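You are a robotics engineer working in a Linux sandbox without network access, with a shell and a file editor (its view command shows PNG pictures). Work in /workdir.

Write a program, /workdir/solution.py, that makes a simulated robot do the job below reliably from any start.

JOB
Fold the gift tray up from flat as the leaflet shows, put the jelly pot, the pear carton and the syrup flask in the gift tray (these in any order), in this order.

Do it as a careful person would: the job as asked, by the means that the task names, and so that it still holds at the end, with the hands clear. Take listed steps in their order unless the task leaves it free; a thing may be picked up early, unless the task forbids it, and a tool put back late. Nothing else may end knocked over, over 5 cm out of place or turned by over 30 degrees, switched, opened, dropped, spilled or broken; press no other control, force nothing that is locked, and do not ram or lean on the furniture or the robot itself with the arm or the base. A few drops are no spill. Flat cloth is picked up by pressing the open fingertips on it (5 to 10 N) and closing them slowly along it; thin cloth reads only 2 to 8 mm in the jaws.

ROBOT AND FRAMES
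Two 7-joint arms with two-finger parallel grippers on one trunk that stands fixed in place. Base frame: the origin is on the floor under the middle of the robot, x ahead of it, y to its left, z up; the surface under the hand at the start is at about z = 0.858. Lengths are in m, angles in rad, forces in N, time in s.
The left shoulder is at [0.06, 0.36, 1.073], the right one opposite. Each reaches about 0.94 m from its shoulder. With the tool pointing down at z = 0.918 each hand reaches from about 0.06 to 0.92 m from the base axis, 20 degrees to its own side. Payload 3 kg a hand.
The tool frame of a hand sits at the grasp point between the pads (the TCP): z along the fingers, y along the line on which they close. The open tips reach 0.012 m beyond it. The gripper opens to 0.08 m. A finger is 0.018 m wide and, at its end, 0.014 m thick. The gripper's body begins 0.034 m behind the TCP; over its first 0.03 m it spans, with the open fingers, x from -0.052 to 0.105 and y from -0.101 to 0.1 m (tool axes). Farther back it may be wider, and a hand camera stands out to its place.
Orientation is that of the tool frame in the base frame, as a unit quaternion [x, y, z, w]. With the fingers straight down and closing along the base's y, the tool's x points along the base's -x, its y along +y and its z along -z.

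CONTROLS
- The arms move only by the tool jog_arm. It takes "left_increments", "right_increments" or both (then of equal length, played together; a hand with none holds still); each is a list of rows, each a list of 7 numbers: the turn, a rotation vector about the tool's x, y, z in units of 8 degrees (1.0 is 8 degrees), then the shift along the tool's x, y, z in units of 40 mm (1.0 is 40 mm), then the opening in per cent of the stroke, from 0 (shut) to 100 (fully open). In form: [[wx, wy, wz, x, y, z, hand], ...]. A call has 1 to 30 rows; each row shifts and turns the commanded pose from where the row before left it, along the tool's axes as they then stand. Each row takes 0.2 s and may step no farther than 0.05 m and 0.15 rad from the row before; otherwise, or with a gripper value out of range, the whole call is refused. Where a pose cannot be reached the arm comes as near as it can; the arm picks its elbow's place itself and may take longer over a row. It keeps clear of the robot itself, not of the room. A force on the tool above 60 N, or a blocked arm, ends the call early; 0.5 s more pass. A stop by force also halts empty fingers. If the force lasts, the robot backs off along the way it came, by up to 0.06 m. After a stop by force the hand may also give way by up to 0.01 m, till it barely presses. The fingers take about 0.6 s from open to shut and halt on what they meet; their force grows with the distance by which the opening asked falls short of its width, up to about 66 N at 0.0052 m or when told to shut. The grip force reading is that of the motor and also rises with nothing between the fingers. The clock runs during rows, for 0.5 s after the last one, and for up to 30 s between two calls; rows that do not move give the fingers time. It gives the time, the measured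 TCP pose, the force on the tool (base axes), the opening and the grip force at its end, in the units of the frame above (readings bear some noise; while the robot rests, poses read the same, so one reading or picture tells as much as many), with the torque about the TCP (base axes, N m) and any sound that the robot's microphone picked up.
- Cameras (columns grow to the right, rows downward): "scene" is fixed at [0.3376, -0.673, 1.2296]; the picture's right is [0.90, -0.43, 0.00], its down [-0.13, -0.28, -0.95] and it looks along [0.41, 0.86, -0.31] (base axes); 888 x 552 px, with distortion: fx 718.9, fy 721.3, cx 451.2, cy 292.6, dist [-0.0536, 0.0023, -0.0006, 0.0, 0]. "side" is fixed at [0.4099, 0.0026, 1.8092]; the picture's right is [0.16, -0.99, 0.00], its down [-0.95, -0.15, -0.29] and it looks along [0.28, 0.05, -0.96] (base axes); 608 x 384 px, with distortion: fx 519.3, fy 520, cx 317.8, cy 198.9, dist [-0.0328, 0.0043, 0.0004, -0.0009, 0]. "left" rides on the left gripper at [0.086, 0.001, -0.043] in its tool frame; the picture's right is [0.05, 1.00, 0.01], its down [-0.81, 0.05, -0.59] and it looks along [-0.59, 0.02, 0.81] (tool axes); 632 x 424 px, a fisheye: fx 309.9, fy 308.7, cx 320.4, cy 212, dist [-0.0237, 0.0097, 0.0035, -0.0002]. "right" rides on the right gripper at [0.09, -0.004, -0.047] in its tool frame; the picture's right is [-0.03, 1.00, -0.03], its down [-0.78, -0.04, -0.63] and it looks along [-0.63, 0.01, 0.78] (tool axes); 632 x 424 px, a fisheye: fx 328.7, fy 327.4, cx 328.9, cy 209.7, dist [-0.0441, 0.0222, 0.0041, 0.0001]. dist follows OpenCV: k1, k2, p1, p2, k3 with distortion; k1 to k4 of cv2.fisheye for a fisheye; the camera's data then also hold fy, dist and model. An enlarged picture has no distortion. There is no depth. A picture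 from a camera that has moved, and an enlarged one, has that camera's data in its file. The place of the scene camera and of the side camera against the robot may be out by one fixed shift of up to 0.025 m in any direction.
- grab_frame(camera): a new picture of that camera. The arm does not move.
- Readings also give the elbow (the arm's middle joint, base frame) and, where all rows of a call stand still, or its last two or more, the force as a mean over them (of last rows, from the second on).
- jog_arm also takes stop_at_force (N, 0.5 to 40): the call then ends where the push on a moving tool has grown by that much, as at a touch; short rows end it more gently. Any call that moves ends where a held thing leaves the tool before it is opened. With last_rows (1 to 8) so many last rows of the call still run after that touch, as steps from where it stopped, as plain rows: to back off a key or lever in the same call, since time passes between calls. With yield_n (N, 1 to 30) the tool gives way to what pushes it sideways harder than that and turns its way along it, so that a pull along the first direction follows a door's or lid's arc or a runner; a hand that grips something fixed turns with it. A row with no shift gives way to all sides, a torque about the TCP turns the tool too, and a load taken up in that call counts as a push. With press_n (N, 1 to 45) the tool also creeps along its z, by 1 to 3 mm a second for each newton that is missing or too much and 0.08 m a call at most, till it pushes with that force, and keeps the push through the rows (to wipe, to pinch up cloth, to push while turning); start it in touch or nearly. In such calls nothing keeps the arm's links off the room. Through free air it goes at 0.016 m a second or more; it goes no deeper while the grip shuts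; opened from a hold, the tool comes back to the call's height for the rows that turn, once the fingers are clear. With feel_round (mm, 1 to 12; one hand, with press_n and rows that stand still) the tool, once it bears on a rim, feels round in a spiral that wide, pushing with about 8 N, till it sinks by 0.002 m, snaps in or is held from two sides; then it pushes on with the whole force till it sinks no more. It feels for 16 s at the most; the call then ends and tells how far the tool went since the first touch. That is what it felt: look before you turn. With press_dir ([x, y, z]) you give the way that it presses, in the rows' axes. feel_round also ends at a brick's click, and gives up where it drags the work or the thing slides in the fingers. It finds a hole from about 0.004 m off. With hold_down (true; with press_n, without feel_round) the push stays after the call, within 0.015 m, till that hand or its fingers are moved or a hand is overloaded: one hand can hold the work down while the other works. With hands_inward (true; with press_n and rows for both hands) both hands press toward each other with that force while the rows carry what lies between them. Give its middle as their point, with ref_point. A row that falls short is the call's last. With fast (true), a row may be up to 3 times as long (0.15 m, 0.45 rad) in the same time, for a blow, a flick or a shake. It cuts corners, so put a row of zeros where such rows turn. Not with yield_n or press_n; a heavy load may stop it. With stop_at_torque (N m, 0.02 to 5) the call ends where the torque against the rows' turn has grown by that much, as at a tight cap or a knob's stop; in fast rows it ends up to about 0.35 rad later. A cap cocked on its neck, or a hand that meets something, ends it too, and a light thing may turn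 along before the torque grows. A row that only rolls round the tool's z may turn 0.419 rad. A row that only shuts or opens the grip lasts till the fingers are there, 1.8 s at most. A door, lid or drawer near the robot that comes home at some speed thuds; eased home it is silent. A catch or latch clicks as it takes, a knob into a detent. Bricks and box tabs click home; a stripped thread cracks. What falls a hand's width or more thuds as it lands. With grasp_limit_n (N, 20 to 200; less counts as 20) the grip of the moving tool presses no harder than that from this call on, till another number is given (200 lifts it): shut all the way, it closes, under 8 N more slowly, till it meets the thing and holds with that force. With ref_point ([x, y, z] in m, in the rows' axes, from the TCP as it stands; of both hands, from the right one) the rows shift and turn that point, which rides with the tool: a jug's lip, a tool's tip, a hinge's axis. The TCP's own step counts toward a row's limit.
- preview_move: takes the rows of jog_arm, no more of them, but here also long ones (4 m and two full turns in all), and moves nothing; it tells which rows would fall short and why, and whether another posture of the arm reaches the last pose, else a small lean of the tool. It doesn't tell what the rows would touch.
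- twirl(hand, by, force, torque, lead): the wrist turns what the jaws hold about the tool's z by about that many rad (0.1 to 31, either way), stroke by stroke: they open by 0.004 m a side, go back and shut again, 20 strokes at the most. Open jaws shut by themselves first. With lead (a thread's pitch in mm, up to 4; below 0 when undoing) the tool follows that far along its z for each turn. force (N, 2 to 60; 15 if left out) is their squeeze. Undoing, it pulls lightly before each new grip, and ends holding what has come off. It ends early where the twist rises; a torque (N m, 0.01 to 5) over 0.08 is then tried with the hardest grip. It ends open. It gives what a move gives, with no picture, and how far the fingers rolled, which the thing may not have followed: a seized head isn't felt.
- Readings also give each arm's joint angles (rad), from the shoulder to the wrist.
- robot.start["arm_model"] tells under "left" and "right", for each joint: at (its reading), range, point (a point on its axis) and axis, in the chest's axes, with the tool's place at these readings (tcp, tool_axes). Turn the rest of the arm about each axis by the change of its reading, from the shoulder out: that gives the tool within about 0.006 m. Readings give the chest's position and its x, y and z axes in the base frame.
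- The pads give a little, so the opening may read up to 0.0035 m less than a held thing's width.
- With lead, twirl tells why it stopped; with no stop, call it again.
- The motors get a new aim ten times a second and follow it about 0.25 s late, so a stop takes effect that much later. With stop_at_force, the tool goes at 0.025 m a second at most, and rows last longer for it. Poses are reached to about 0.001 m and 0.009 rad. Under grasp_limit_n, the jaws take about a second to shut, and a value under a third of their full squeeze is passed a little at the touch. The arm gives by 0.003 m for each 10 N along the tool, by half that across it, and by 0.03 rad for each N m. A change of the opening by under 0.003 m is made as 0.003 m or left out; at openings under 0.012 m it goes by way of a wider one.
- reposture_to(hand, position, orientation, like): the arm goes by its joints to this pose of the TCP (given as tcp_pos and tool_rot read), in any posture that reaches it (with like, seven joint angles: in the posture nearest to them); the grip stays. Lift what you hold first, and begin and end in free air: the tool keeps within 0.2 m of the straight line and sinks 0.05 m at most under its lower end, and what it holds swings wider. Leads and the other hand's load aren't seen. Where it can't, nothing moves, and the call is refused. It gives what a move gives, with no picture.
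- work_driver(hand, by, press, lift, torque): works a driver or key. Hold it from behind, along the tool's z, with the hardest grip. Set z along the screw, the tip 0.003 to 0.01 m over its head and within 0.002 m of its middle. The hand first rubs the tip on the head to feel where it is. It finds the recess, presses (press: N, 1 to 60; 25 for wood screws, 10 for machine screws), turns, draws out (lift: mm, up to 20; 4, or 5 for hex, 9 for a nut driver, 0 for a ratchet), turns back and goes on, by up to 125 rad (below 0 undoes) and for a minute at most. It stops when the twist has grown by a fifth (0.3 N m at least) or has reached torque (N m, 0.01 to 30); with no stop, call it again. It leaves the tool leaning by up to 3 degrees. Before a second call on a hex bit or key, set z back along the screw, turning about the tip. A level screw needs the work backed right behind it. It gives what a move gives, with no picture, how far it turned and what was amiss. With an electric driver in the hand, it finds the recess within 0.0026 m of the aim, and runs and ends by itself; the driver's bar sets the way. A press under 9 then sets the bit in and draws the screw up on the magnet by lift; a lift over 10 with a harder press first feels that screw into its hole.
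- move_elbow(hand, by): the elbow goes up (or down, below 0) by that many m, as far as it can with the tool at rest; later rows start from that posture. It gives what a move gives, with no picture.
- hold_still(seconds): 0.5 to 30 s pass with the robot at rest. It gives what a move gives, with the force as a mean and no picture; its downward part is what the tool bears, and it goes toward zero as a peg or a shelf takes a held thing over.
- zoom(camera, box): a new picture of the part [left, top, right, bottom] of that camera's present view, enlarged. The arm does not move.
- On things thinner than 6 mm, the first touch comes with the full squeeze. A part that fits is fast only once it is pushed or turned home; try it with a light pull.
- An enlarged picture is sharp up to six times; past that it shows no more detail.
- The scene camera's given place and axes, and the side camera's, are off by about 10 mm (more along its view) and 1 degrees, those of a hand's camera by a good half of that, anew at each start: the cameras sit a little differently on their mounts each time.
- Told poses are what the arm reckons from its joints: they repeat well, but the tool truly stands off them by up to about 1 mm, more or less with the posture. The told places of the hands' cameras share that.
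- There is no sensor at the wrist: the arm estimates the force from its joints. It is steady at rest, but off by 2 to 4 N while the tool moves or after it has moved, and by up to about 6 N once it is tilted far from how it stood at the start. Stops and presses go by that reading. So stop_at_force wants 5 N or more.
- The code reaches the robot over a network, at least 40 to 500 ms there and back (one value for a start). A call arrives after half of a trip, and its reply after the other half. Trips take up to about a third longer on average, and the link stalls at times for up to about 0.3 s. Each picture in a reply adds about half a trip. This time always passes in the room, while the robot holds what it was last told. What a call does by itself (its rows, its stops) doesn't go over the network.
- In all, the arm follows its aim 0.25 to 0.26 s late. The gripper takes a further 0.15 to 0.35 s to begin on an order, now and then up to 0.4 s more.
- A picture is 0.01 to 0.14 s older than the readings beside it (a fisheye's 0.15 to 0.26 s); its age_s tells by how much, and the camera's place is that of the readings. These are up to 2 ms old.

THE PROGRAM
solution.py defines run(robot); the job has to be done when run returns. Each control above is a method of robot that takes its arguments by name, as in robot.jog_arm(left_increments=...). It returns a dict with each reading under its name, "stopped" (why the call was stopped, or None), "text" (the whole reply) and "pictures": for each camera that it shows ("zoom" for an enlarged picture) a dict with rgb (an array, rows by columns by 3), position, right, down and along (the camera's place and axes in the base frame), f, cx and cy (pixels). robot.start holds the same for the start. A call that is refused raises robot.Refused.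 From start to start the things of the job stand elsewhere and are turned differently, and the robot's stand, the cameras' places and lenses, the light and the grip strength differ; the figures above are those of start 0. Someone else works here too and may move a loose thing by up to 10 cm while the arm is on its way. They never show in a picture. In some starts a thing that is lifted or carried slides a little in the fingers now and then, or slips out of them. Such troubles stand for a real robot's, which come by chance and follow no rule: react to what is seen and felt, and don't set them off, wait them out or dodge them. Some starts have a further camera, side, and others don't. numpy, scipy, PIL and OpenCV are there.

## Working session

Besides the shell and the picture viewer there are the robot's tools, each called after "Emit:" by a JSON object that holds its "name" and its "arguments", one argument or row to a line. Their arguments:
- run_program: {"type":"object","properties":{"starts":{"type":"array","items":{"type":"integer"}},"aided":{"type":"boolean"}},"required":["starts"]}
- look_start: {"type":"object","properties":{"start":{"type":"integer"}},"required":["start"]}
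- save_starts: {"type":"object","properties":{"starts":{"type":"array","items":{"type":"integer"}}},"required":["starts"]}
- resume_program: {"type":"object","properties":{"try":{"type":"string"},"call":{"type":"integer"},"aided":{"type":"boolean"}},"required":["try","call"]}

Start 0 reads:
time: 0.0
left_tcp_pos: [0.5461, 0.323, 1.1243]
left_tool_rot: [0.0, 1.0, 0.0, 0.0]
left_ft_force: [0.0, 0.0, 0.0]
left_wrist_torque: [0.0, 0.0, 0.0]
left_finger_gap: 0.0799
left_grasp_force: 0.0
left_joint angles: [-0.005, -0.216, 0.077, 2.173, 0.017, 1.185, 0.063]
left_elbow: [0.0721, 0.3541, 1.3989]
right_tcp_pos: [0.5006, -0.2155, 1.1308]
right_tool_rot: [0.0, 1.0, 0.0, 0.0]
right_ft_force: [0.0, 0.0, 0.0]
right_wrist_torque: [0.0, 0.0, 0.0]
right_finger_gap: 0.0799
right_grasp_force: 0.0
right_joint angles: [0.129, -0.298, 0.169, 2.234, 0.054, 1.203, 0.272]
right_elbow: [0.043, -0.348, 1.3991]
chest position: [-0.0, 0.0001, 1.073]
chest axes: [[1.0, 0.0002, 0.0], [-0.0002, 1.0, 0.0], [0.0, 0.0, 1.0]]
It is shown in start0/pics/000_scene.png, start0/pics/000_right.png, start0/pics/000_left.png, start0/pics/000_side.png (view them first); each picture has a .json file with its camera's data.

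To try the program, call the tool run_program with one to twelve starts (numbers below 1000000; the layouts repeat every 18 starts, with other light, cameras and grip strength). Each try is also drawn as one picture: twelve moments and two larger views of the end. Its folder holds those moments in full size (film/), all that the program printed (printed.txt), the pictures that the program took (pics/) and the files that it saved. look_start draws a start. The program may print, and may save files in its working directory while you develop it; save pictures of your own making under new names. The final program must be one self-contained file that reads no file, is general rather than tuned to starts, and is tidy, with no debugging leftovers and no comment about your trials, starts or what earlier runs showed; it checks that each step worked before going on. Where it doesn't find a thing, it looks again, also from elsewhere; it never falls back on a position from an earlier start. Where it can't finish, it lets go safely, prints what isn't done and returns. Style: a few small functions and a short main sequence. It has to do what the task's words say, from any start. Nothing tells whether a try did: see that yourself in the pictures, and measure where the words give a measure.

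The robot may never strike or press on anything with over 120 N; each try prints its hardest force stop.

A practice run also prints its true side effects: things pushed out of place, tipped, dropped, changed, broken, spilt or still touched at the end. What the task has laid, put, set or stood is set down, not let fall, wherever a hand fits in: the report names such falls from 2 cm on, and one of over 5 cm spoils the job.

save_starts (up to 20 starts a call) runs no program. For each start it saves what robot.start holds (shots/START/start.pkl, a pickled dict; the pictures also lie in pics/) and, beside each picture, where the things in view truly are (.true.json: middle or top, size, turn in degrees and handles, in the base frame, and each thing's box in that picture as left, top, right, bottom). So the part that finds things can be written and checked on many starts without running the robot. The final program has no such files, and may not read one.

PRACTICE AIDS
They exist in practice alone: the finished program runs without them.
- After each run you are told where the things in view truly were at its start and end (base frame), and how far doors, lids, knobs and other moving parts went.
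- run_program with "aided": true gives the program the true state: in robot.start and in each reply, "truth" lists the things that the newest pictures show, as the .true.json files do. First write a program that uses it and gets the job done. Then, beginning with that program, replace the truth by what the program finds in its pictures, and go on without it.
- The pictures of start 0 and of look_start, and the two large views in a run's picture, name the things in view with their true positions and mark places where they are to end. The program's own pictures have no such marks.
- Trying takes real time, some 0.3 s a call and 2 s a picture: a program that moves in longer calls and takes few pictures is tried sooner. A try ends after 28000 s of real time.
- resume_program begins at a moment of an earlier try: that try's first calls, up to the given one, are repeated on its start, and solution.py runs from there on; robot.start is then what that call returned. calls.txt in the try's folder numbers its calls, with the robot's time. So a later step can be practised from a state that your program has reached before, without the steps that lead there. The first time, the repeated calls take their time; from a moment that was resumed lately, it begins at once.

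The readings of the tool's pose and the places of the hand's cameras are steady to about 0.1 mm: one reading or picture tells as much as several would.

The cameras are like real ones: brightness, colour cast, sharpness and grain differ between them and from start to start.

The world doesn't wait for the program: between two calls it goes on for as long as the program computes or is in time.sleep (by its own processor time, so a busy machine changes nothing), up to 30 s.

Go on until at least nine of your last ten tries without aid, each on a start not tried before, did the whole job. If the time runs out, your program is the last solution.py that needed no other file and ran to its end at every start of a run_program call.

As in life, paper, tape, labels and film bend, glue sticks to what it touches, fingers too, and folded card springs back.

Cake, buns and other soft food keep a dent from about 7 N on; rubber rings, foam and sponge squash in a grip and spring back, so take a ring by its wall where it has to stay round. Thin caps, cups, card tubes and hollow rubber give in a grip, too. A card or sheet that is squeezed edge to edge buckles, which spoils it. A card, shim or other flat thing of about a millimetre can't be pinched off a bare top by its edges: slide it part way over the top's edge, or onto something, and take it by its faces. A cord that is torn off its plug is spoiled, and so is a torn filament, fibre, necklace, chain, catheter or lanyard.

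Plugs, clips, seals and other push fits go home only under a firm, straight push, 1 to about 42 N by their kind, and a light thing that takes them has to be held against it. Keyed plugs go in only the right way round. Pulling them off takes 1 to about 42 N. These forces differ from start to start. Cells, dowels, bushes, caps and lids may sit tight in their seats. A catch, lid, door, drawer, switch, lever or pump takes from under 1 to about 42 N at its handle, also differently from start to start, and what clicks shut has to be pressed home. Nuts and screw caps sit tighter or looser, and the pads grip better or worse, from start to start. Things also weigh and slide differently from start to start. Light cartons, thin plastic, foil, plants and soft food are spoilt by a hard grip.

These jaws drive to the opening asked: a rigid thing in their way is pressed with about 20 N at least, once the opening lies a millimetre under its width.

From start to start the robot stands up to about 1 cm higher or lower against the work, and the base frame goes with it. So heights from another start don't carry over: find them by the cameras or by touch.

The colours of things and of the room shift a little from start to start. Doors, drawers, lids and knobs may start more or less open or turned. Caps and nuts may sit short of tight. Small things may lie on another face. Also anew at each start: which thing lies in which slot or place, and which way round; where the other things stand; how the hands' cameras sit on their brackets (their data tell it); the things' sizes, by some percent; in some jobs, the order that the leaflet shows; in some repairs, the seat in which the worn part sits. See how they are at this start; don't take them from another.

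```bash
cd /workdir; ls -laR . | head -50; cat start0/pics/*.json
```

```text
.:
total 16
drwxr-xr-x  4 agent agent 4096 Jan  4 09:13 .
drwxr-xr-x 22 root  root  4096 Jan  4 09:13 ..
drwxr-xr-x  2 agent agent 4096 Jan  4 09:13 pics
drwxr-xr-x  3 agent agent 4096 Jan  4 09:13 start0

./pics:
total 8
drwxr-xr-x 2 agent agent 4096 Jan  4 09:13 .
drwxr-xr-x 4 agent agent 4096 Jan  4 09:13 ..

./start0:
total 12
drwxr-xr-x 3 agent agent 4096 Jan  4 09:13 .
drwxr-xr-x 4 agent agent 4096 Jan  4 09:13 ..
drwxr-xr-x 2 agent agent 4096 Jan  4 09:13 pics

./start0/pics:
total 1880
drwxr-xr-x 2 agent agent   4096 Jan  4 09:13 .
drwxr-xr-x 3 agent agent   4096 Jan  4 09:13 ..
-rw-r--r-- 1 agent agent    276 Jan  1  1970 000_left.json
-rw-r--r-- 1 agent agent 350533 Jan  1  1970 000_left.png
-rw-r--r-- 1 agent agent    273 Jan  1  1970 000_right.json
-rw-r--r-- 1 agent agent 411888 Jan  1  1970 000_right.png
-rw-r--r-- 1 agent agent    273 Jan  1  1970 000_scene.json
-rw-r--r-- 1 agent agent 759431 Jan  1  1970 000_scene.png
-rw-r--r-- 1 agent agent    275 Jan  1  1970 000_side.json
-rw-r--r-- 1 agent agent 370114 Jan  1  1970 000_side.png
{"position": [0.4602, 0.3246, 1.1689], "right": [-0.0489, 0.9988, -0.0096], "down": [0.8053, 0.0452, 0.5911], "along": [0.5909, 0.0211, -0.8066], "f": 309.9, "cx": 320.4, "cy": 212.0, "fy": 308.7, "dist": [-0.0237, 0.0097, 0.0035, -0.0002], "model": "fisheye", "age_s": 0.191}{"position": [0.4098, -0.2189, 1.1793], "right": [0.0286, 0.999, 0.0353], "down": [0.776, -0.0445, 0.6291], "along": [0.6301, 0.0095, -0.7765], "f": 328.7, "cx": 328.9, "cy": 209.7, "fy": 327.4, "dist": [-0.0441, 0.0222, 0.0041, 0.0001], "model": "fisheye", "age_s": 0.203}{"position": [0.3376, -0.673, 1.2296], "right": [0.9035, -0.4286, 0.0], "down": [-0.1323, -0.279, -0.9511],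 "along": [0.4077, 0.8593, -0.3088], "f": 718.9, "cx": 451.2, "cy": 292.6, "fy": 721.3, "dist": [-0.0536, 0.0023, -0.0006, 0.0, 0], "model": "radial", "age_s": 0.058}{"position": [0.4099, 0.0026, 1.8092], "right": [0.1592, -0.9873, 0.0], "down": [-0.946, -0.1525, -0.286], "along": [0.2824, 0.0455, -0.9582], "f": 519.3, "cx": 317.8, "cy": 198.9, "fy": 520.0, "dist": [-0.0328, 0.0043, 0.0004, -0.0009, 0], "model": "radial", "age_s": 0.093}
```

View /workdir/start0/pics/000_scene.png

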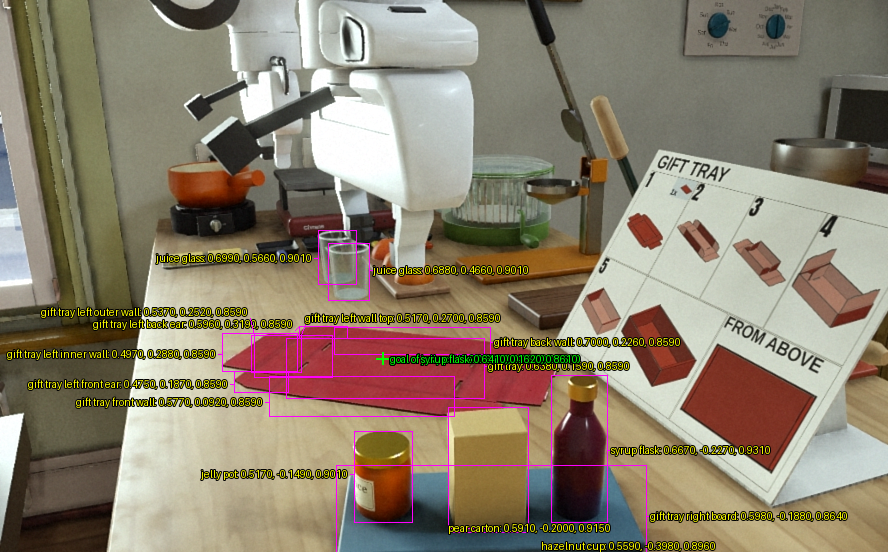

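View /workdir/start0/pics/000_right.png

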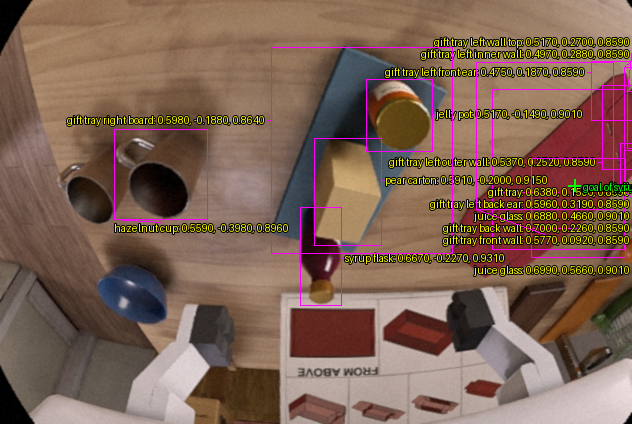

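View /workdir/start0/pics/000_left.png

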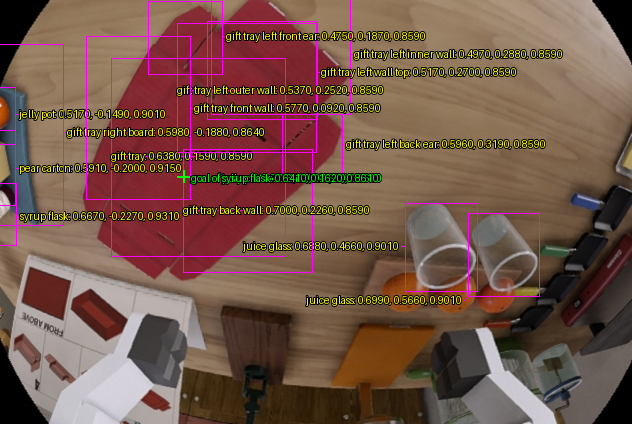

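View /workdir/start0/pics/000_side.png

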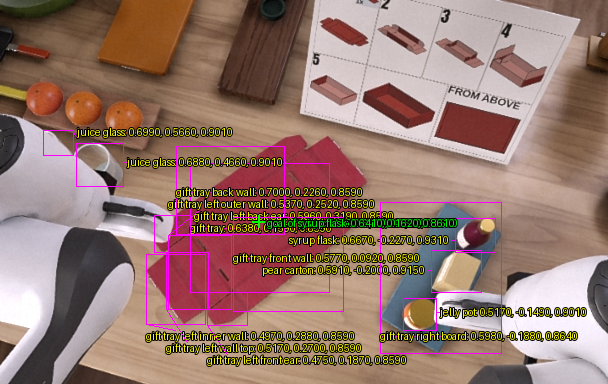

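Emit:
{"name": "save_starts", "arguments": {
  "starts": [0,1,2,3,4,5,6,7,8,9,10,11,12,13,14,15,16,17]
}}

```text
shots/0: start.pkl, pics/000_scene.true.json, pics/000_right.true.json, pics/000_left.true.json, pics/000_side.true.json
shots/1: start.pkl, pics/000_scene.true.json, pics/000_right.true.json, pics/000_left.true.json, pics/000_side.true.json
shots/2: start.pkl, pics/000_scene.true.json, pics/000_right.true.json, pics/000_left.true.json, pics/000_side.true.json
shots/3: start.pkl, pics/000_scene.true.json, pics/000_right.true.json, pics/000_left.true.json, pics/000_side.true.json
shots/4: start.pkl, pics/000_scene.true.json, pics/000_right.true.json, pics/000_left.true.json, pics/000_side.true.json
shots/5: start.pkl, pics/000_scene.true.json, pics/000_right.true.json, pics/000_left.true.json, pics/000_side.true.json
shots/6: start.pkl, pics/000_scene.true.json, pics/000_right.true.json, pics/000_left.true.json, pics/000_side.true.json
shots/7: start.pkl, pics/000_scene.true.json, pics/000_right.true.json, pics/000_left.true.json, pics/000_side.true.json
shots/8: start.pkl, pics/000_scene.true.json, pics/000_right.true.json, pics/000_left.true.json, pics/000_side.true.json
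shots/9: start.pkl, pics/000_scene.true.json, pics/000_right.true.json, pics/000_left.true.json, pics/000_side.true.json
shots/10: start.pkl, pics/000_scene.true.json, pics/000_right.true.json, pics/000_left.true.json, pics/000_side.true.json
shots/11: start.pkl, pics/000_scene.true.json, pics/000_right.true.json, pics/000_left.true.json, pics/000_side.true.json
shots/12: start.pkl, pics/000_scene.true.json, pics/000_right.true.json, pics/000_left.true.json, pics/000_side.true.json
shots/13: start.pkl, pics/000_scene.true.json, pics/000_right.true.json, pics/000_left.true.json, pics/000_side.true.json
shots/14: start.pkl, pics/000_scene.true.json, pics/000_right.true.json, pics/000_left.true.json, pics/000_side.true.json
shots/15: start.pkl, pics/000_scene.true.json, pics/000_right.true.json, pics/000_left.true.json, pics/000_side.true.json
shots/16: start.pkl, pics/000_scene.true.json, pics/000_right.true.json, pics/000_left.true.json, pics/000_side.true.json
shots/17: start.pkl, pics/000_scene.true.json, pics/000_right.true.json, pics/000_left.true.json, pics/000_side.true.json
```

```bash
cd /workdir; ls -R shots | head -40; cat shots/0/pics/*scene.true.json; nproc; free -g; python3 -c "import cv2,scipy,numpy;print(cv2.__version__,scipy.__version__,numpy.__version__)"; pip list 2>/dev/null
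```

```text
shots:
0
1
10
11
12
13
14
15
16
17
2
3
4
5
6
7
8
9

shots/0:
pics
start.pkl

shots/0/pics:
000_left.json
000_left.png
000_left.true.json
000_right.json
000_right.png
000_right.true.json
000_scene.json
000_scene.png
000_scene.true.json
000_side.json
000_side.png
000_side.true.json

shots/1:
pics
{"time_s": 0.0, "things": [{"name": "gift tray", "centre": [0.638, 0.159, 0.859], "size": [0.226, 0.133, 0.003], "yaw": -42.0, "tilt": 0, "foot_top_z": [0.858, 0.861], "box": [286, 338, 484, 398]}, {"name": "jelly pot", "centre": [0.517, -0.149, 0.901], "size": [0.049, 0.049, 0.062], "yaw": -99.0, "tilt": 0, "foot_top_z": [0.87, 0.932], "box": [354, 431, 412, 522]}, {"name": "gift tray inside", "top": [0.641, 0.162, 0.861], "size": [0.182, 0.106], "yaw": -42.0}, {"name": "pear carton", "centre": [0.591, -0.2, 0.915], "size": [0.06, 0.043, 0.091], "yaw": 162.0, "tilt": 0, "foot_top_z": [0.87, 0.96], "box": [448, 407, 528, 532]}, {"name": "syrup flask", "centre": [0.667, -0.227, 0.931], "size": [0.044, 0.044, 0.122], "yaw": -177.0, "tilt": 0, "foot_top_z": [0.87, 0.992], "box": [551, 375, 607, 522]}, {"name": "gift tray left back ear", "centre": [0.596, 0.319, 0.859], "handles": [[0.575, 0.333, 0.859]], "moves": "turns", "axis": [0.67, 0.74, 0.0], "pivot": [0.619, 0.3, 0.859], "now": 0.0, "shut_open": [90.0, 0.0], "box": [299, 326, 347, 338]}, {"name": "gift tray left inner wall", "centre": [0.497, 0.288, 0.859], "handles": [[0.485, 0.299, 0.859]], "moves": "turns", "axis": [0.67, 0.74, 0.0], "pivot": [0.514, 0.272, 0.859], "now": 0.0, "shut_open": [90.0, 0.0], "box": [222, 333, 297, 371]}, {"name": "gift tray left wall top", "centre": [0.517, 0.27, 0.859], "moves": "turns", "axis": [0.67, 0.74, 0.0], "pivot": [0.519, 0.268, 0.859], "now": 0.0, "shut_open": [90.0, 0.0],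 "box": [251, 335, 301, 372]}, {"name": "gift tray left outer wall", "centre": [0.537, 0.252, 0.859], "moves": "turns", "axis": [0.67, 0.74, 0.0], "pivot": [0.555, 0.235, 0.859], "now": 0.0, "shut_open": [90.0, 0.0], "box": [254, 335, 332, 377]}, {"name": "gift tray right board", "centre": [0.598, -0.188, 0.864], "size": [0.118, 0.252, 0.012], "yaw": -113.0, "tilt": 0, "foot_top_z": [0.858, 0.87], "box": [336, 465, 646, 565]}, {"name": "hazelnut cup", "centre": [0.559, -0.398, 0.896], "size": [0.104, 0.072, 0.075], "yaw": -132.0, "tilt": 0, "foot_top_z": [0.858, 0.933], "handles": [[0.529, -0.432, 0.899]], "box": [541, 560, 654, 591]}, {"name": "gift tray left front ear", "centre": [0.475, 0.187, 0.859], "handles": [[0.459, 0.207, 0.859]], "moves": "turns", "axis": [0.67, 0.74, 0.0], "pivot": [0.496, 0.166, 0.859], "now": 0.0, "shut_open": [90.0, 0.0], "box": [234, 371, 288, 392]}, {"name": "juice glass", "centre": [0.688, 0.466, 0.901], "size": [0.068, 0.068, 0.085], "yaw": 84.0, "tilt": 0, "foot_top_z": [0.858, 0.943], "box": [328, 243, 369, 300]}, {"name": "gift tray back wall", "centre": [0.7, 0.226, 0.859], "moves": "turns", "axis": [0.74, -0.67, 0.0], "pivot": [0.683, 0.208, 0.859], "now": 0.0, "shut_open": [90.0, 0.0], "box": [334, 327, 490, 354]}, {"name": "gift tray front wall", "centre": [0.577, 0.092, 0.859], "moves": "turns", "axis": [-0.74, 0.67, 0.0], "pivot": [0.593, 0.11, 0.859], "now": 0.0, "shut_open": [90.0, 0.0], "box": [269, 376, 454, 416]}, {"name": "juice glass", "centre": [0.699, 0.566, 0.901], "size": [0.068, 0.068, 0.085], "yaw": 84.0, "tilt": 0, "foot_top_z": [0.858, 0.943], "box": [318, 230, 356, 284]}]}2
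               total        used        free      shared  buff/cache   available
Mem:               3           0           3           0           0           3
Swap:              0           0           0
4.12.0 1.16.1 2.3.5
```

```bash
cd /workdir; cat > mont.py <<'E'
import sys,cv2,numpy as np
def mont(ims,cols,w=None):
    if w: ims=[cv2.resize(i,(w,int(i.shape[0]*w/i.shape[1])),interpolation=cv2.INTER_AREA if w<i.shape[1] else cv2.INTER_CUBIC) for i in ims]
    H=max(i.shape[0] for i in ims);W=max(i.shape[1] for i in ims)
    rows=-(-len(ims)//cols);o=np.zeros((rows*H,cols*W,3),np.uint8)
    for k,i in enumerate(ims): o[k//cols*H:k//cols*H+i.shape[0],k%cols*W:k%cols*W+i.shape[1]]=i
    return o
if __name__=='__main__':
    out,cols,w=sys.argv[1],int(sys.argv[2]),int(sys.argv[3])
    ims=[]
    for f in sys.argv[4:]:
        i=cv2.imread(f); i=cv2.resize(i,(w,int(i.shape[0]*w/i.shape[1])),interpolation=cv2.INTER_AREA if w<i.shape[1] else cv2.INTER_CUBIC)
        cv2.putText(i,f[-34:],(3,12),0,0.4,(0,255,255),1); ims.append(i)
    cv2.imwrite(out,mont(ims,cols))
E
mkdir -p v; python3 mont.py v/a.png 4 480 $(for i in $(seq 0 17); do echo shots/$i/pics/000_side.png; done)
python3 - <<'E'
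import json,pickle,glob
for s in range(18):
    T={}
    for f in glob.glob(f'shots/{s}/pics/*.true.json'):
        for t in json.load(open(f))['things']: T[t['name']]=t
    st=pickle.load(open(f'shots/{s}/start.pkl','rb'))
    print(s,st['left_tcp_pos'],st['right_tcp_pos'],st['pictures']['scene']['position'])
    for n in T:
        if ('gift tray' not in n or n=='gift tray' or 'board' in n): print('    ',n,T[n]['centre'],T[n].get('size'),T[n].get('yaw'),T[n].get('foot_top_z'))
    if s==0: print(list(T)); print({k:v for k,v in st.items() if k!='pictures'})
E
```

```text
0 [0.5461, 0.323, 1.1243] [0.5006, -0.2155, 1.1308] [ 0.3376 -0.673   1.2296]
     gift tray [0.638, 0.159, 0.859] [0.226, 0.133, 0.003] -42.0 [0.858, 0.861]
     jelly pot [0.517, -0.149, 0.901] [0.049, 0.049, 0.062] -99.0 [0.87, 0.932]
     pear carton [0.591, -0.2, 0.915] [0.06, 0.043, 0.091] 162.0 [0.87, 0.96]
     syrup flask [0.667, -0.227, 0.931] [0.044, 0.044, 0.122] -177.0 [0.87, 0.992]
     gift tray right board [0.598, -0.188, 0.864] [0.118, 0.252, 0.012] -113.0 [0.858, 0.87]
     hazelnut cup [0.559, -0.398, 0.896] [0.104, 0.072, 0.075] -132.0 [0.858, 0.933]
     juice glass [0.699, 0.566, 0.901] [0.068, 0.068, 0.085] 84.0 [0.858, 0.943]
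['gift tray', 'jelly pot', 'gift tray inside', 'pear carton', 'syrup flask', 'gift tray left back ear', 'gift tray left inner wall', 'gift tray left wall top', 'gift tray left outer wall', 'gift tray right board', 'hazelnut cup', 'gift tray left front ear', 'juice glass', 'gift tray back wall', 'gift tray front wall']
{'stopped': None, 'text': 'time: 0.0\nleft_tcp_pos: [0.5461, 0.323, 1.1243]\nleft_tool_rot: [0.0, 1.0, 0.0, 0.0]\nleft_ft_force: [0.0, 0.0, 0.0]\nleft_wrist_torque: [0.0, 0.0, 0.0]\nleft_finger_gap: 0.0799\nleft_grasp_force: 0.0\nleft_joint angles: [-0.005, -0.216, 0.077, 2.173, 0.017, 1.185, 0.063]\nleft_elbow: [0.0721, 0.3541, 1.3989]\nright_tcp_pos: [0.5006, -0.2155, 1.1308]\nright_tool_rot: [0.0, 1.0, 0.0, 0.0]\nright_ft_force: [0.0, 0.0, 0.0]\nright_wrist_torque: [0.0, 0.0, 0.0]\nright_finger_gap: 0.0799\nright_grasp_force: 0.0\nright_joint angles: [0.129, -0.298, 0.169, 2.234, 0.054, 1.203, 0.272]\nright_elbow: [0.043, -0.348, 1.3991]\nchest position: [-0.0, 0.0001, 1.073]\nchest axes: [[1.0, 0.0002, 0.0], [-0.0002, 1.0, 0.0], [0.0, 0.0, 1.0]]', 'time': 0.0, 'left_tcp_pos': [0.5461, 0.323, 1.1243], 'left_tool_rot': [0.0, 1.0, 0.0, 0.0], 'left_ft_force': [0.0, 0.0, 0.0], 'left_wrist_torque': [0.0, 0.0, 0.0], 'left_finger_gap': 0.0799, 'left_grasp_force': 0.0, 'left_joint angles': [-0.005, -0.216, 0.077, 2.173, 0.017, 1.185, 0.063], 'left_elbow': [0.0721, 0.3541, 1.3989], 'right_tcp_pos': [0.5006, -0.2155, 1.1308], 'right_tool_rot': [0.0, 1.0, 0.0, 0.0], 'right_ft_force': [0.0, 0.0, 0.0], 'right_wrist_torque': [0.0, 0.0, 0.0], 'right_finger_gap': 0.0799, 'right_grasp_force': 0.0, 'right_joint angles': [0.129, -0.298, 0.169, 2.234, 0.054, 1.203, 0.272], 'right_elbow': [0.043, -0.348, 1.3991], 'chest position': [-0.0, 0.0001, 1.073], 'chest axes': [[1.0,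 0.0002, 0.0], [-0.0002, 1.0, 0.0], [0.0, 0.0, 1.0]], 'arm_model': {'left': {'at': [-0.00611, -0.2166, 0.07679, 2.17276, 0.01798, 1.18473, 0.06231], 'range': [[-2.86234, 2.86234], [-1.72788, 1.72788], [-2.86234, 2.86234], [0.10472, 3.03687], [-2.86234, 2.86234], [-0.57596, 3.12414], [-3.64774, 2.07694]], 'point': [[0.06, 0.36, 0.0], [0.06, 0.36, 0.0], [-0.0079, 0.3596, 0.3086], [0.0724, 0.3537, 0.3263], [0.4584, 0.3282, 0.2582], [0.4584, 0.3282, 0.2582], [0.5463, 0.3228, 0.1512]], 'axis': [[0.0, 0.0, -1.0], [-0.0061, 1.0, 0.0], [0.215, 0.0013, -0.9766], [0.0688, 0.9975, 0.0165], [-0.9247, 0.0576, 0.3763], [0.0621, 0.9981, -0.0002], [-0.0002, 0.0002, 1.0]], 'slides': [False, False, False, False, False, False, False], 'tcp': [0.5463, 0.3227, 0.0512], 'tool_axes': [[-1.0, -0.0003, -0.0002], [-0.0003, 1.0, -0.0002], [0.0002, -0.0002, -1.0]]}, 'right': {'at': [0.1295, -0.29828, 0.16982, 2.23332, 0.05341, 1.20271, 0.27227], 'range': [[-2.86234, 2.86234], [-1.72788, 1.72788], [-2.86234, 2.86234], [0.10472, 3.03687], [-2.86234, 2.86234], [-0.57596, 3.12414], [-3.64774, 2.07694]], 'point': [[0.06, -0.36, 0.0], [0.06, -0.36, 0.0], [-0.0321, -0.372, 0.302], [0.0432, -0.3481, 0.3259], [0.4156, -0.2394, 0.2647], [0.4156, -0.2394, 0.2647], [0.5003, -0.2157, 0.1577]], 'axis': [[0.0, 0.0, 1.0], [-0.1292, 0.9916, 0.0], [-0.2914, -0.038, 0.9558], [-0.2875, 0.9565, -0.0497], [0.8986, 0.2514, -0.3596], [-0.2694, 0.963, 0.0001], [0.0002, 0.0001, -1.0]], 'slides': [False, False, False, False, False, False, False], 'tcp': [0.5004, -0.2156, 0.0577], 'tool_axes': [[-1.0, -0.0006, -0.0002], [-0.0006, 1.0, 0.0001], [0.0002, 0.0001, -1.0]]}}}
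1 [0.4329, 0.3938, 1.1014] [0.5487, -0.0536, 1.1745] [-0.1715  1.0446  1.2281]
     gift tray [0.554, 0.249, 0.868] [0.226, 0.133, 0.003] -74.0 [0.867, 0.87]
     jelly pot [0.554, -0.076, 0.908] [0.047, 0.047, 0.059] -97.0 [0.879, 0.938]
     pear carton [0.638, -0.026, 0.921] [0.06, 0.043, 0.084] -173.0 [0.879, 0.963]
     syrup flask [0.729, 0.008, 0.944] [0.044, 0.044, 0.131] 94.0 [0.879, 1.01]
     juice glass [0.487, 0.592, 0.909] [0.068, 0.068, 0.085] 101.0 [0.867, 0.952]
     gift tray right board [0.642, -0.034, 0.873] [0.124, 0.257, 0.012] -70.0 [0.867, 0.879]
     hazelnut cup [0.612, -0.24, 0.904] [0.104, 0.072, 0.075] -112.0 [0.867, 0.942]
2 [0.4497, 0.2716, 1.1872] [0.6555, -0.2207, 1.1144] [0.24   0.7635 1.2039]
     gift tray [0.557, 0.203, 0.857] [0.226, 0.133, 0.003] 92.0 [0.855, 0.858]
     jelly pot [0.495, -0.166, 0.898] [0.045, 0.045, 0.061] 3.0 [0.867, 0.929]
     pear carton [0.581, -0.178, 0.91] [0.052, 0.037, 0.085] -6.0 [0.867, 0.952]
     syrup flask [0.669, -0.157, 0.932] [0.043, 0.043, 0.129] 120.0 [0.867, 0.996]
     hazelnut cup [0.581, -0.334, 0.893] [0.104, 0.072, 0.075] -138.0 [0.855, 0.93]
     gift tray right board [0.575, -0.169, 0.861] [0.117, 0.263, 0.012] -91.0 [0.855, 0.867]
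     muesli bowl [0.787, -0.409, 0.883] [0.136, 0.13, 0.056] 51.0 [0.855, 0.911]
     oat cup [0.555, -0.445, 0.893] [0.104, 0.072, 0.075] -84.0 [0.855, 0.93]
3 [0.5455, 0.2478, 1.1131] [0.6178, -0.1596, 1.1052] [0.3428 0.7706 1.2194]
     gift tray [0.634, 0.166, 0.858] [0.226, 0.133, 0.003] -80.0 [0.856, 0.859]
     jelly pot [0.628, -0.174, 0.901] [0.045, 0.045, 0.066] 179.0 [0.868, 0.934]
     pear carton [0.712, -0.12, 0.908] [0.06, 0.043, 0.079] 148.0 [0.868, 0.947]
     syrup flask [0.775, -0.095, 0.931] [0.041, 0.041, 0.126] 19.0 [0.868, 0.994]
     gift tray right board [0.707, -0.125, 0.862] [0.125, 0.245, 0.012] -63.0 [0.856, 0.868]
     hazelnut cup [0.757, -0.289, 0.894] [0.104, 0.072, 0.075] -94.0 [0.856, 0.932]
4 [0.5717, 0.36, 1.1087] [0.5981, -0.2007, 1.1254] [ 0.164  -0.8217  1.4824]
     gift tray [0.735, 0.206, 0.857] [0.226, 0.133, 0.003] 65.0 [0.856, 0.859]
     jelly pot [0.551, -0.071, 0.899] [0.05, 0.05, 0.062] -104.0 [0.869, 0.93]
     pear carton [0.633, -0.087, 0.912] [0.056, 0.04, 0.087] -139.0 [0.869, 0.955]
     syrup flask [0.704, -0.12, 0.931] [0.044, 0.044, 0.126] -46.0 [0.869, 0.994]
     hazelnut cup [0.58, -0.33, 0.893] [0.104, 0.072, 0.075] -176.0 [0.856, 0.931]
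     gift tray right board [0.627, -0.096, 0.862] [0.127, 0.272, 0.013] -106.0 [0.856, 0.869]
     juice glass [0.744, 0.541, 0.898] [0.068, 0.068, 0.085] 78.0 [0.856, 0.941]
     oat cup [0.598, -0.469, 0.893] [0.104, 0.072, 0.075] -160.0 [0.856, 0.931]
5 [0.5857, 0.1861, 1.1897] [0.6167, -0.3017, 1.2027] [ 0.1208 -0.5088  1.3123]
     gift tray [0.67, 0.102, 0.871] [0.226, 0.133, 0.003] 94.0 [0.87, 0.873]
     jelly pot [0.564, -0.212, 0.914] [0.051, 0.051, 0.067] 150.0 [0.881, 0.948]
     pear carton [0.657, -0.214, 0.923] [0.058, 0.041, 0.084] -132.0 [0.881, 0.965]
     syrup flask [0.739, -0.205, 0.951] [0.041, 0.041, 0.14] -110.0 [0.881, 1.021]
     hazelnut cup [0.639, -0.376, 0.907] [0.104, 0.072, 0.075] -100.0 [0.87, 0.945]
     gift tray right board [0.649, -0.21, 0.875] [0.124, 0.271, 0.011] -94.0 [0.87, 0.881]
     juice glass [0.684, 0.436, 0.912] [0.068, 0.068, 0.085] 86.0 [0.87, 0.955]
6 [0.5066, 0.2523, 1.1817] [0.605, -0.1366, 1.1215] [0.2576 0.6646 1.2727]
     gift tray [0.619, 0.161, 0.857] [0.226, 0.133, 0.003] 113.0 [0.856, 0.859]
     jelly pot [0.578, -0.159, 0.9] [0.051, 0.051, 0.065] 33.0 [0.868, 0.933]
     pear carton [0.68, -0.136, 0.908] [0.06, 0.043, 0.081] -11.0 [0.868, 0.949]
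     syrup flask [0.752, -0.102, 0.928] [0.044, 0.044, 0.122] 55.0 [0.868, 0.989]
     gift tray right board [0.669, -0.132, 0.862] [0.128, 0.259, 0.012] -75.0 [0.856, 0.868]
     hazelnut cup [0.647, -0.331, 0.894] [0.104, 0.072, 0.075] -146.0 [0.856, 0.931]
7 [0.529, 0.2818, 1.182] [0.5439, -0.0975, 1.111] [ 0.2101 -0.5583  1.348 ]
     gift tray [0.604, 0.211, 0.867] [0.226, 0.133, 0.003] 82.0 [0.866, 0.869]
     jelly pot [0.517, -0.115, 0.908] [0.051, 0.051, 0.062] -81.0 [0.877, 0.939]
     pear carton [0.618, -0.134, 0.919] [0.058, 0.041, 0.085] 126.0 [0.877, 0.961]
     syrup flask [0.692, -0.144, 0.941] [0.044, 0.044, 0.128] 20.0 [0.877, 1.005]
     gift tray right board [0.612, -0.121, 0.871] [0.123, 0.25, 0.011] -98.0 [0.866, 0.877]
     hazelnut cup [0.541, -0.269, 0.903] [0.104, 0.072, 0.075] -106.0 [0.866, 0.941]
8 [0.506, 0.1325, 1.1656] [0.5113, -0.272, 1.189] [0.4077 0.7414 1.1556]
     gift tray [0.597, 0.071, 0.866] [0.226, 0.133, 0.003] 116.0 [0.864, 0.867]
     jelly pot [0.644, -0.24, 0.912] [0.05, 0.05, 0.069] -103.0 [0.877, 0.946]
     pear carton [0.558, -0.201, 0.921] [0.052, 0.037, 0.087] 34.0 [0.877, 0.964]
     syrup flask [0.484, -0.155, 0.941] [0.042, 0.042, 0.127] -6.0 [0.877, 1.004]
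     hazelnut cup [0.523, -0.353, 0.902] [0.104, 0.072, 0.075] -110.0 [0.864, 0.94]
     gift tray right board [0.562, -0.196, 0.871] [0.114, 0.242, 0.013] 65.0 [0.864, 0.877]
9 [0.4297, 0.305, 1.1075] [0.5602, -0.0987, 1.1985] [0.054 0.711 1.279]
     gift tray [0.541, 0.284, 0.863] [0.226, 0.133, 0.003] -134.0 [0.862, 0.865]
     jelly pot [0.532, -0.036, 0.903] [0.044, 0.044, 0.06] -59.0 [0.873, 0.933]
     pear carton [0.611, -0.022, 0.915] [0.057, 0.041, 0.083] 34.0 [0.873, 0.956]
     syrup flask [0.713, 0.005, 0.942] [0.044, 0.044, 0.139] 120.0 [0.873, 1.012]
     hazelnut cup [0.548, -0.21, 0.899] [0.104, 0.072, 0.075] -136.0 [0.862, 0.937]
10 [0.48, 0.286, 1.1369] [0.5974, -0.1401, 1.1404] [0.2238 0.7355 1.2016]
     gift tray [0.682, 0.187, 0.858] [0.226, 0.133, 0.003] -47.0 [0.857, 0.86]
     jelly pot [0.66, -0.145, 0.899] [0.048, 0.048, 0.06] 43.0 [0.869, 0.929]
     pear carton [0.743, -0.127, 0.909] [0.057, 0.041, 0.08] 28.0 [0.869, 0.949]
     syrup flask [0.815, -0.097, 0.936] [0.045, 0.045, 0.135] -27.0 [0.869, 1.004]
     gift tray right board [0.733, -0.128, 0.863] [0.117, 0.247, 0.012] -73.0 [0.857, 0.869]
     hazelnut cup [0.644, -0.336, 0.894] [0.104, 0.072, 0.075] -71.0 [0.857, 0.932]
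     juice glass [0.581, 0.504, 0.899] [0.068, 0.068, 0.085] 97.0 [0.857, 0.942]
11 [0.549, 0.3647, 1.1362] [0.6383, -0.2235, 1.1829] [ 0.4471 -0.6153  1.2377]
     gift tray [0.665, 0.236, 0.857] [0.226, 0.133, 0.003] -107.0 [0.855, 0.858]
     jelly pot [0.622, -0.131, 0.898] [0.052, 0.052, 0.062] -50.0 [0.867, 0.929]
     pear carton [0.719, -0.117, 0.911] [0.052, 0.037, 0.089] -85.0 [0.867, 0.956]
     syrup flask [0.811, -0.078, 0.927] [0.044, 0.044, 0.121] 36.0 [0.867, 0.988]
     hazelnut cup [0.702, -0.277, 0.893] [0.104, 0.072, 0.075] -120.0 [0.855, 0.93]
     juice glass [0.548, 0.56, 0.898] [0.068, 0.068, 0.085] 102.0 [0.855, 0.94]
     oat cup [0.724, -0.394, 0.893] [0.104, 0.072, 0.075] -112.0 [0.855, 0.93]
     gift tray right board [0.722, -0.11, 0.861] [0.111, 0.26, 0.012] -74.0 [0.855, 0.867]
     orange half [0.66, 0.588, 0.887] [0.07, 0.07, 0.036] 102.0 [0.869, 0.905]
12 [0.5883, 0.334, 1.1798] [0.494, -0.1711, 1.1509] [0.2049 1.073  1.3657]
     gift tray [0.663, 0.2, 0.868] [0.226, 0.133, 0.003] 40.0 [0.867, 0.87]
     jelly pot [0.574, -0.048, 0.911] [0.05, 0.05, 0.065] -36.0 [0.878, 0.943]
     pear carton [0.656, -0.084, 0.918] [0.06, 0.043, 0.08] -5.0 [0.878, 0.958]
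     syrup flask [0.737, -0.108, 0.948] [0.043, 0.043, 0.14] 45.0 [0.878, 1.018]
     hazelnut cup [0.58, -0.246, 0.904] [0.104, 0.072, 0.075] -116.0 [0.867, 0.942]
     oat cup [0.542, -0.37, 0.904] [0.104, 0.072, 0.075] -95.0 [0.867, 0.942]
     gift tray right board [0.662, -0.08, 0.872] [0.113, 0.272, 0.011] -107.0 [0.867, 0.878]
13 [0.5553, 0.2719, 1.1564] [0.5681, -0.2224, 1.1437] [ 0.2674 -0.6803  1.2456]
     gift tray [0.593, 0.121, 0.871] [0.226, 0.133, 0.003] -51.0 [0.87, 0.873]
     jelly pot [0.574, -0.211, 0.911] [0.047, 0.047, 0.059] -133.0 [0.881, 0.94]
     pear carton [0.671, -0.219, 0.924] [0.055, 0.039, 0.085] -27.0 [0.881, 0.966]
     syrup flask [0.774, -0.24, 0.95] [0.044, 0.044, 0.137] 139.0 [0.881, 1.018]
     gift tray right board [0.677, -0.225, 0.875] [0.123, 0.268, 0.011] -101.0 [0.87, 0.881]
     hazelnut cup [0.694, -0.389, 0.907] [0.104, 0.072, 0.075] -94.0 [0.87, 0.945]
     juice glass [0.582, 0.474, 0.912] [0.068, 0.068, 0.085] 93.0 [0.87, 0.955]
14 [0.5846, 0.3545, 1.1867] [0.5445, -0.1075, 1.0843] [ 0.1996 -0.8745  1.3962]
     gift tray [0.599, 0.205, 0.852] [0.226, 0.133, 0.003] -104.0 [0.85, 0.853]
     jelly pot [0.511, -0.099, 0.894] [0.051, 0.051, 0.063] -3.0 [0.863, 0.926]
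     pear carton [0.62, -0.101, 0.902] [0.054, 0.039, 0.079] 147.0 [0.863, 0.942]
     syrup flask [0.712, -0.095, 0.932] [0.042, 0.042, 0.138] 70.0 [0.863, 1.001]
     gift tray right board [0.619, -0.09, 0.856] [0.127, 0.273, 0.012] -87.0 [0.85, 0.863]
     hazelnut cup [0.648, -0.243, 0.888] [0.104, 0.072, 0.075] -95.0 [0.85, 0.925]
15 [0.4443, 0.2929, 1.1189] [0.6016, -0.1333, 1.0906] [0.2111 0.7595 1.1427]
     gift tray [0.578, 0.204, 0.854] [0.226, 0.133, 0.003] 82.0 [0.853, 0.856]
     jelly pot [0.602, -0.123, 0.899] [0.047, 0.047, 0.068] 89.0 [0.865, 0.933]
     pear carton [0.681, -0.107, 0.907] [0.055, 0.039, 0.084] -122.0 [0.865, 0.949]
     syrup flask [0.765, -0.1, 0.934] [0.039, 0.039, 0.139] 2.0 [0.865, 1.004]
     gift tray right board [0.684, -0.111, 0.859] [0.117, 0.259, 0.012] -81.0 [0.853, 0.865]
     hazelnut cup [0.644, -0.278, 0.89] [0.104, 0.072, 0.075] -141.0 [0.853, 0.928]
16 [0.472, 0.2726, 1.118] [0.5409, -0.162, 1.11] [ 0.0972 -0.8859  1.2362]
     gift tray [0.594, 0.168, 0.865] [0.226, 0.133, 0.003] -91.0 [0.864, 0.867]
     jelly pot [0.663, -0.171, 0.909] [0.045, 0.045, 0.066] -73.0 [0.876, 0.942]
     pear carton [0.72, -0.132, 0.922] [0.057, 0.041, 0.091] 164.0 [0.876, 0.967]
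     syrup flask [0.8, -0.08, 0.944] [0.044, 0.044, 0.135] -76.0 [0.876, 1.012]
     gift tray right board [0.732, -0.138, 0.87] [0.117, 0.254, 0.013] -58.0 [0.864, 0.876]
     juice glass [0.514, 0.501, 0.906] [0.068, 0.068, 0.085] 103.0 [0.864, 0.949]
17 [0.5215, 0.1157, 1.1755] [0.555, -0.3377, 1.1775] [0.2793 0.6377 1.2568]
     gift tray [0.612, -0.002, 0.852] [0.226, 0.133, 0.003] -98.0 [0.85, 0.853]
     jelly pot [0.663, -0.317, 0.896] [0.045, 0.045, 0.066] -16.0 [0.863, 0.929]
     pear carton [0.571, -0.303, 0.906] [0.059, 0.042, 0.086] -167.0 [0.863, 0.949]
     syrup flask [0.501, -0.273, 0.931] [0.042, 0.042, 0.135] 152.0 [0.863, 0.998]
     gift tray right board [0.58, -0.297, 0.857] [0.121, 0.26, 0.013] 76.0 [0.85, 0.863]
     hazelnut cup [0.543, -0.495, 0.888] [0.104, 0.072, 0.075] -112.0 [0.85, 0.926]
```

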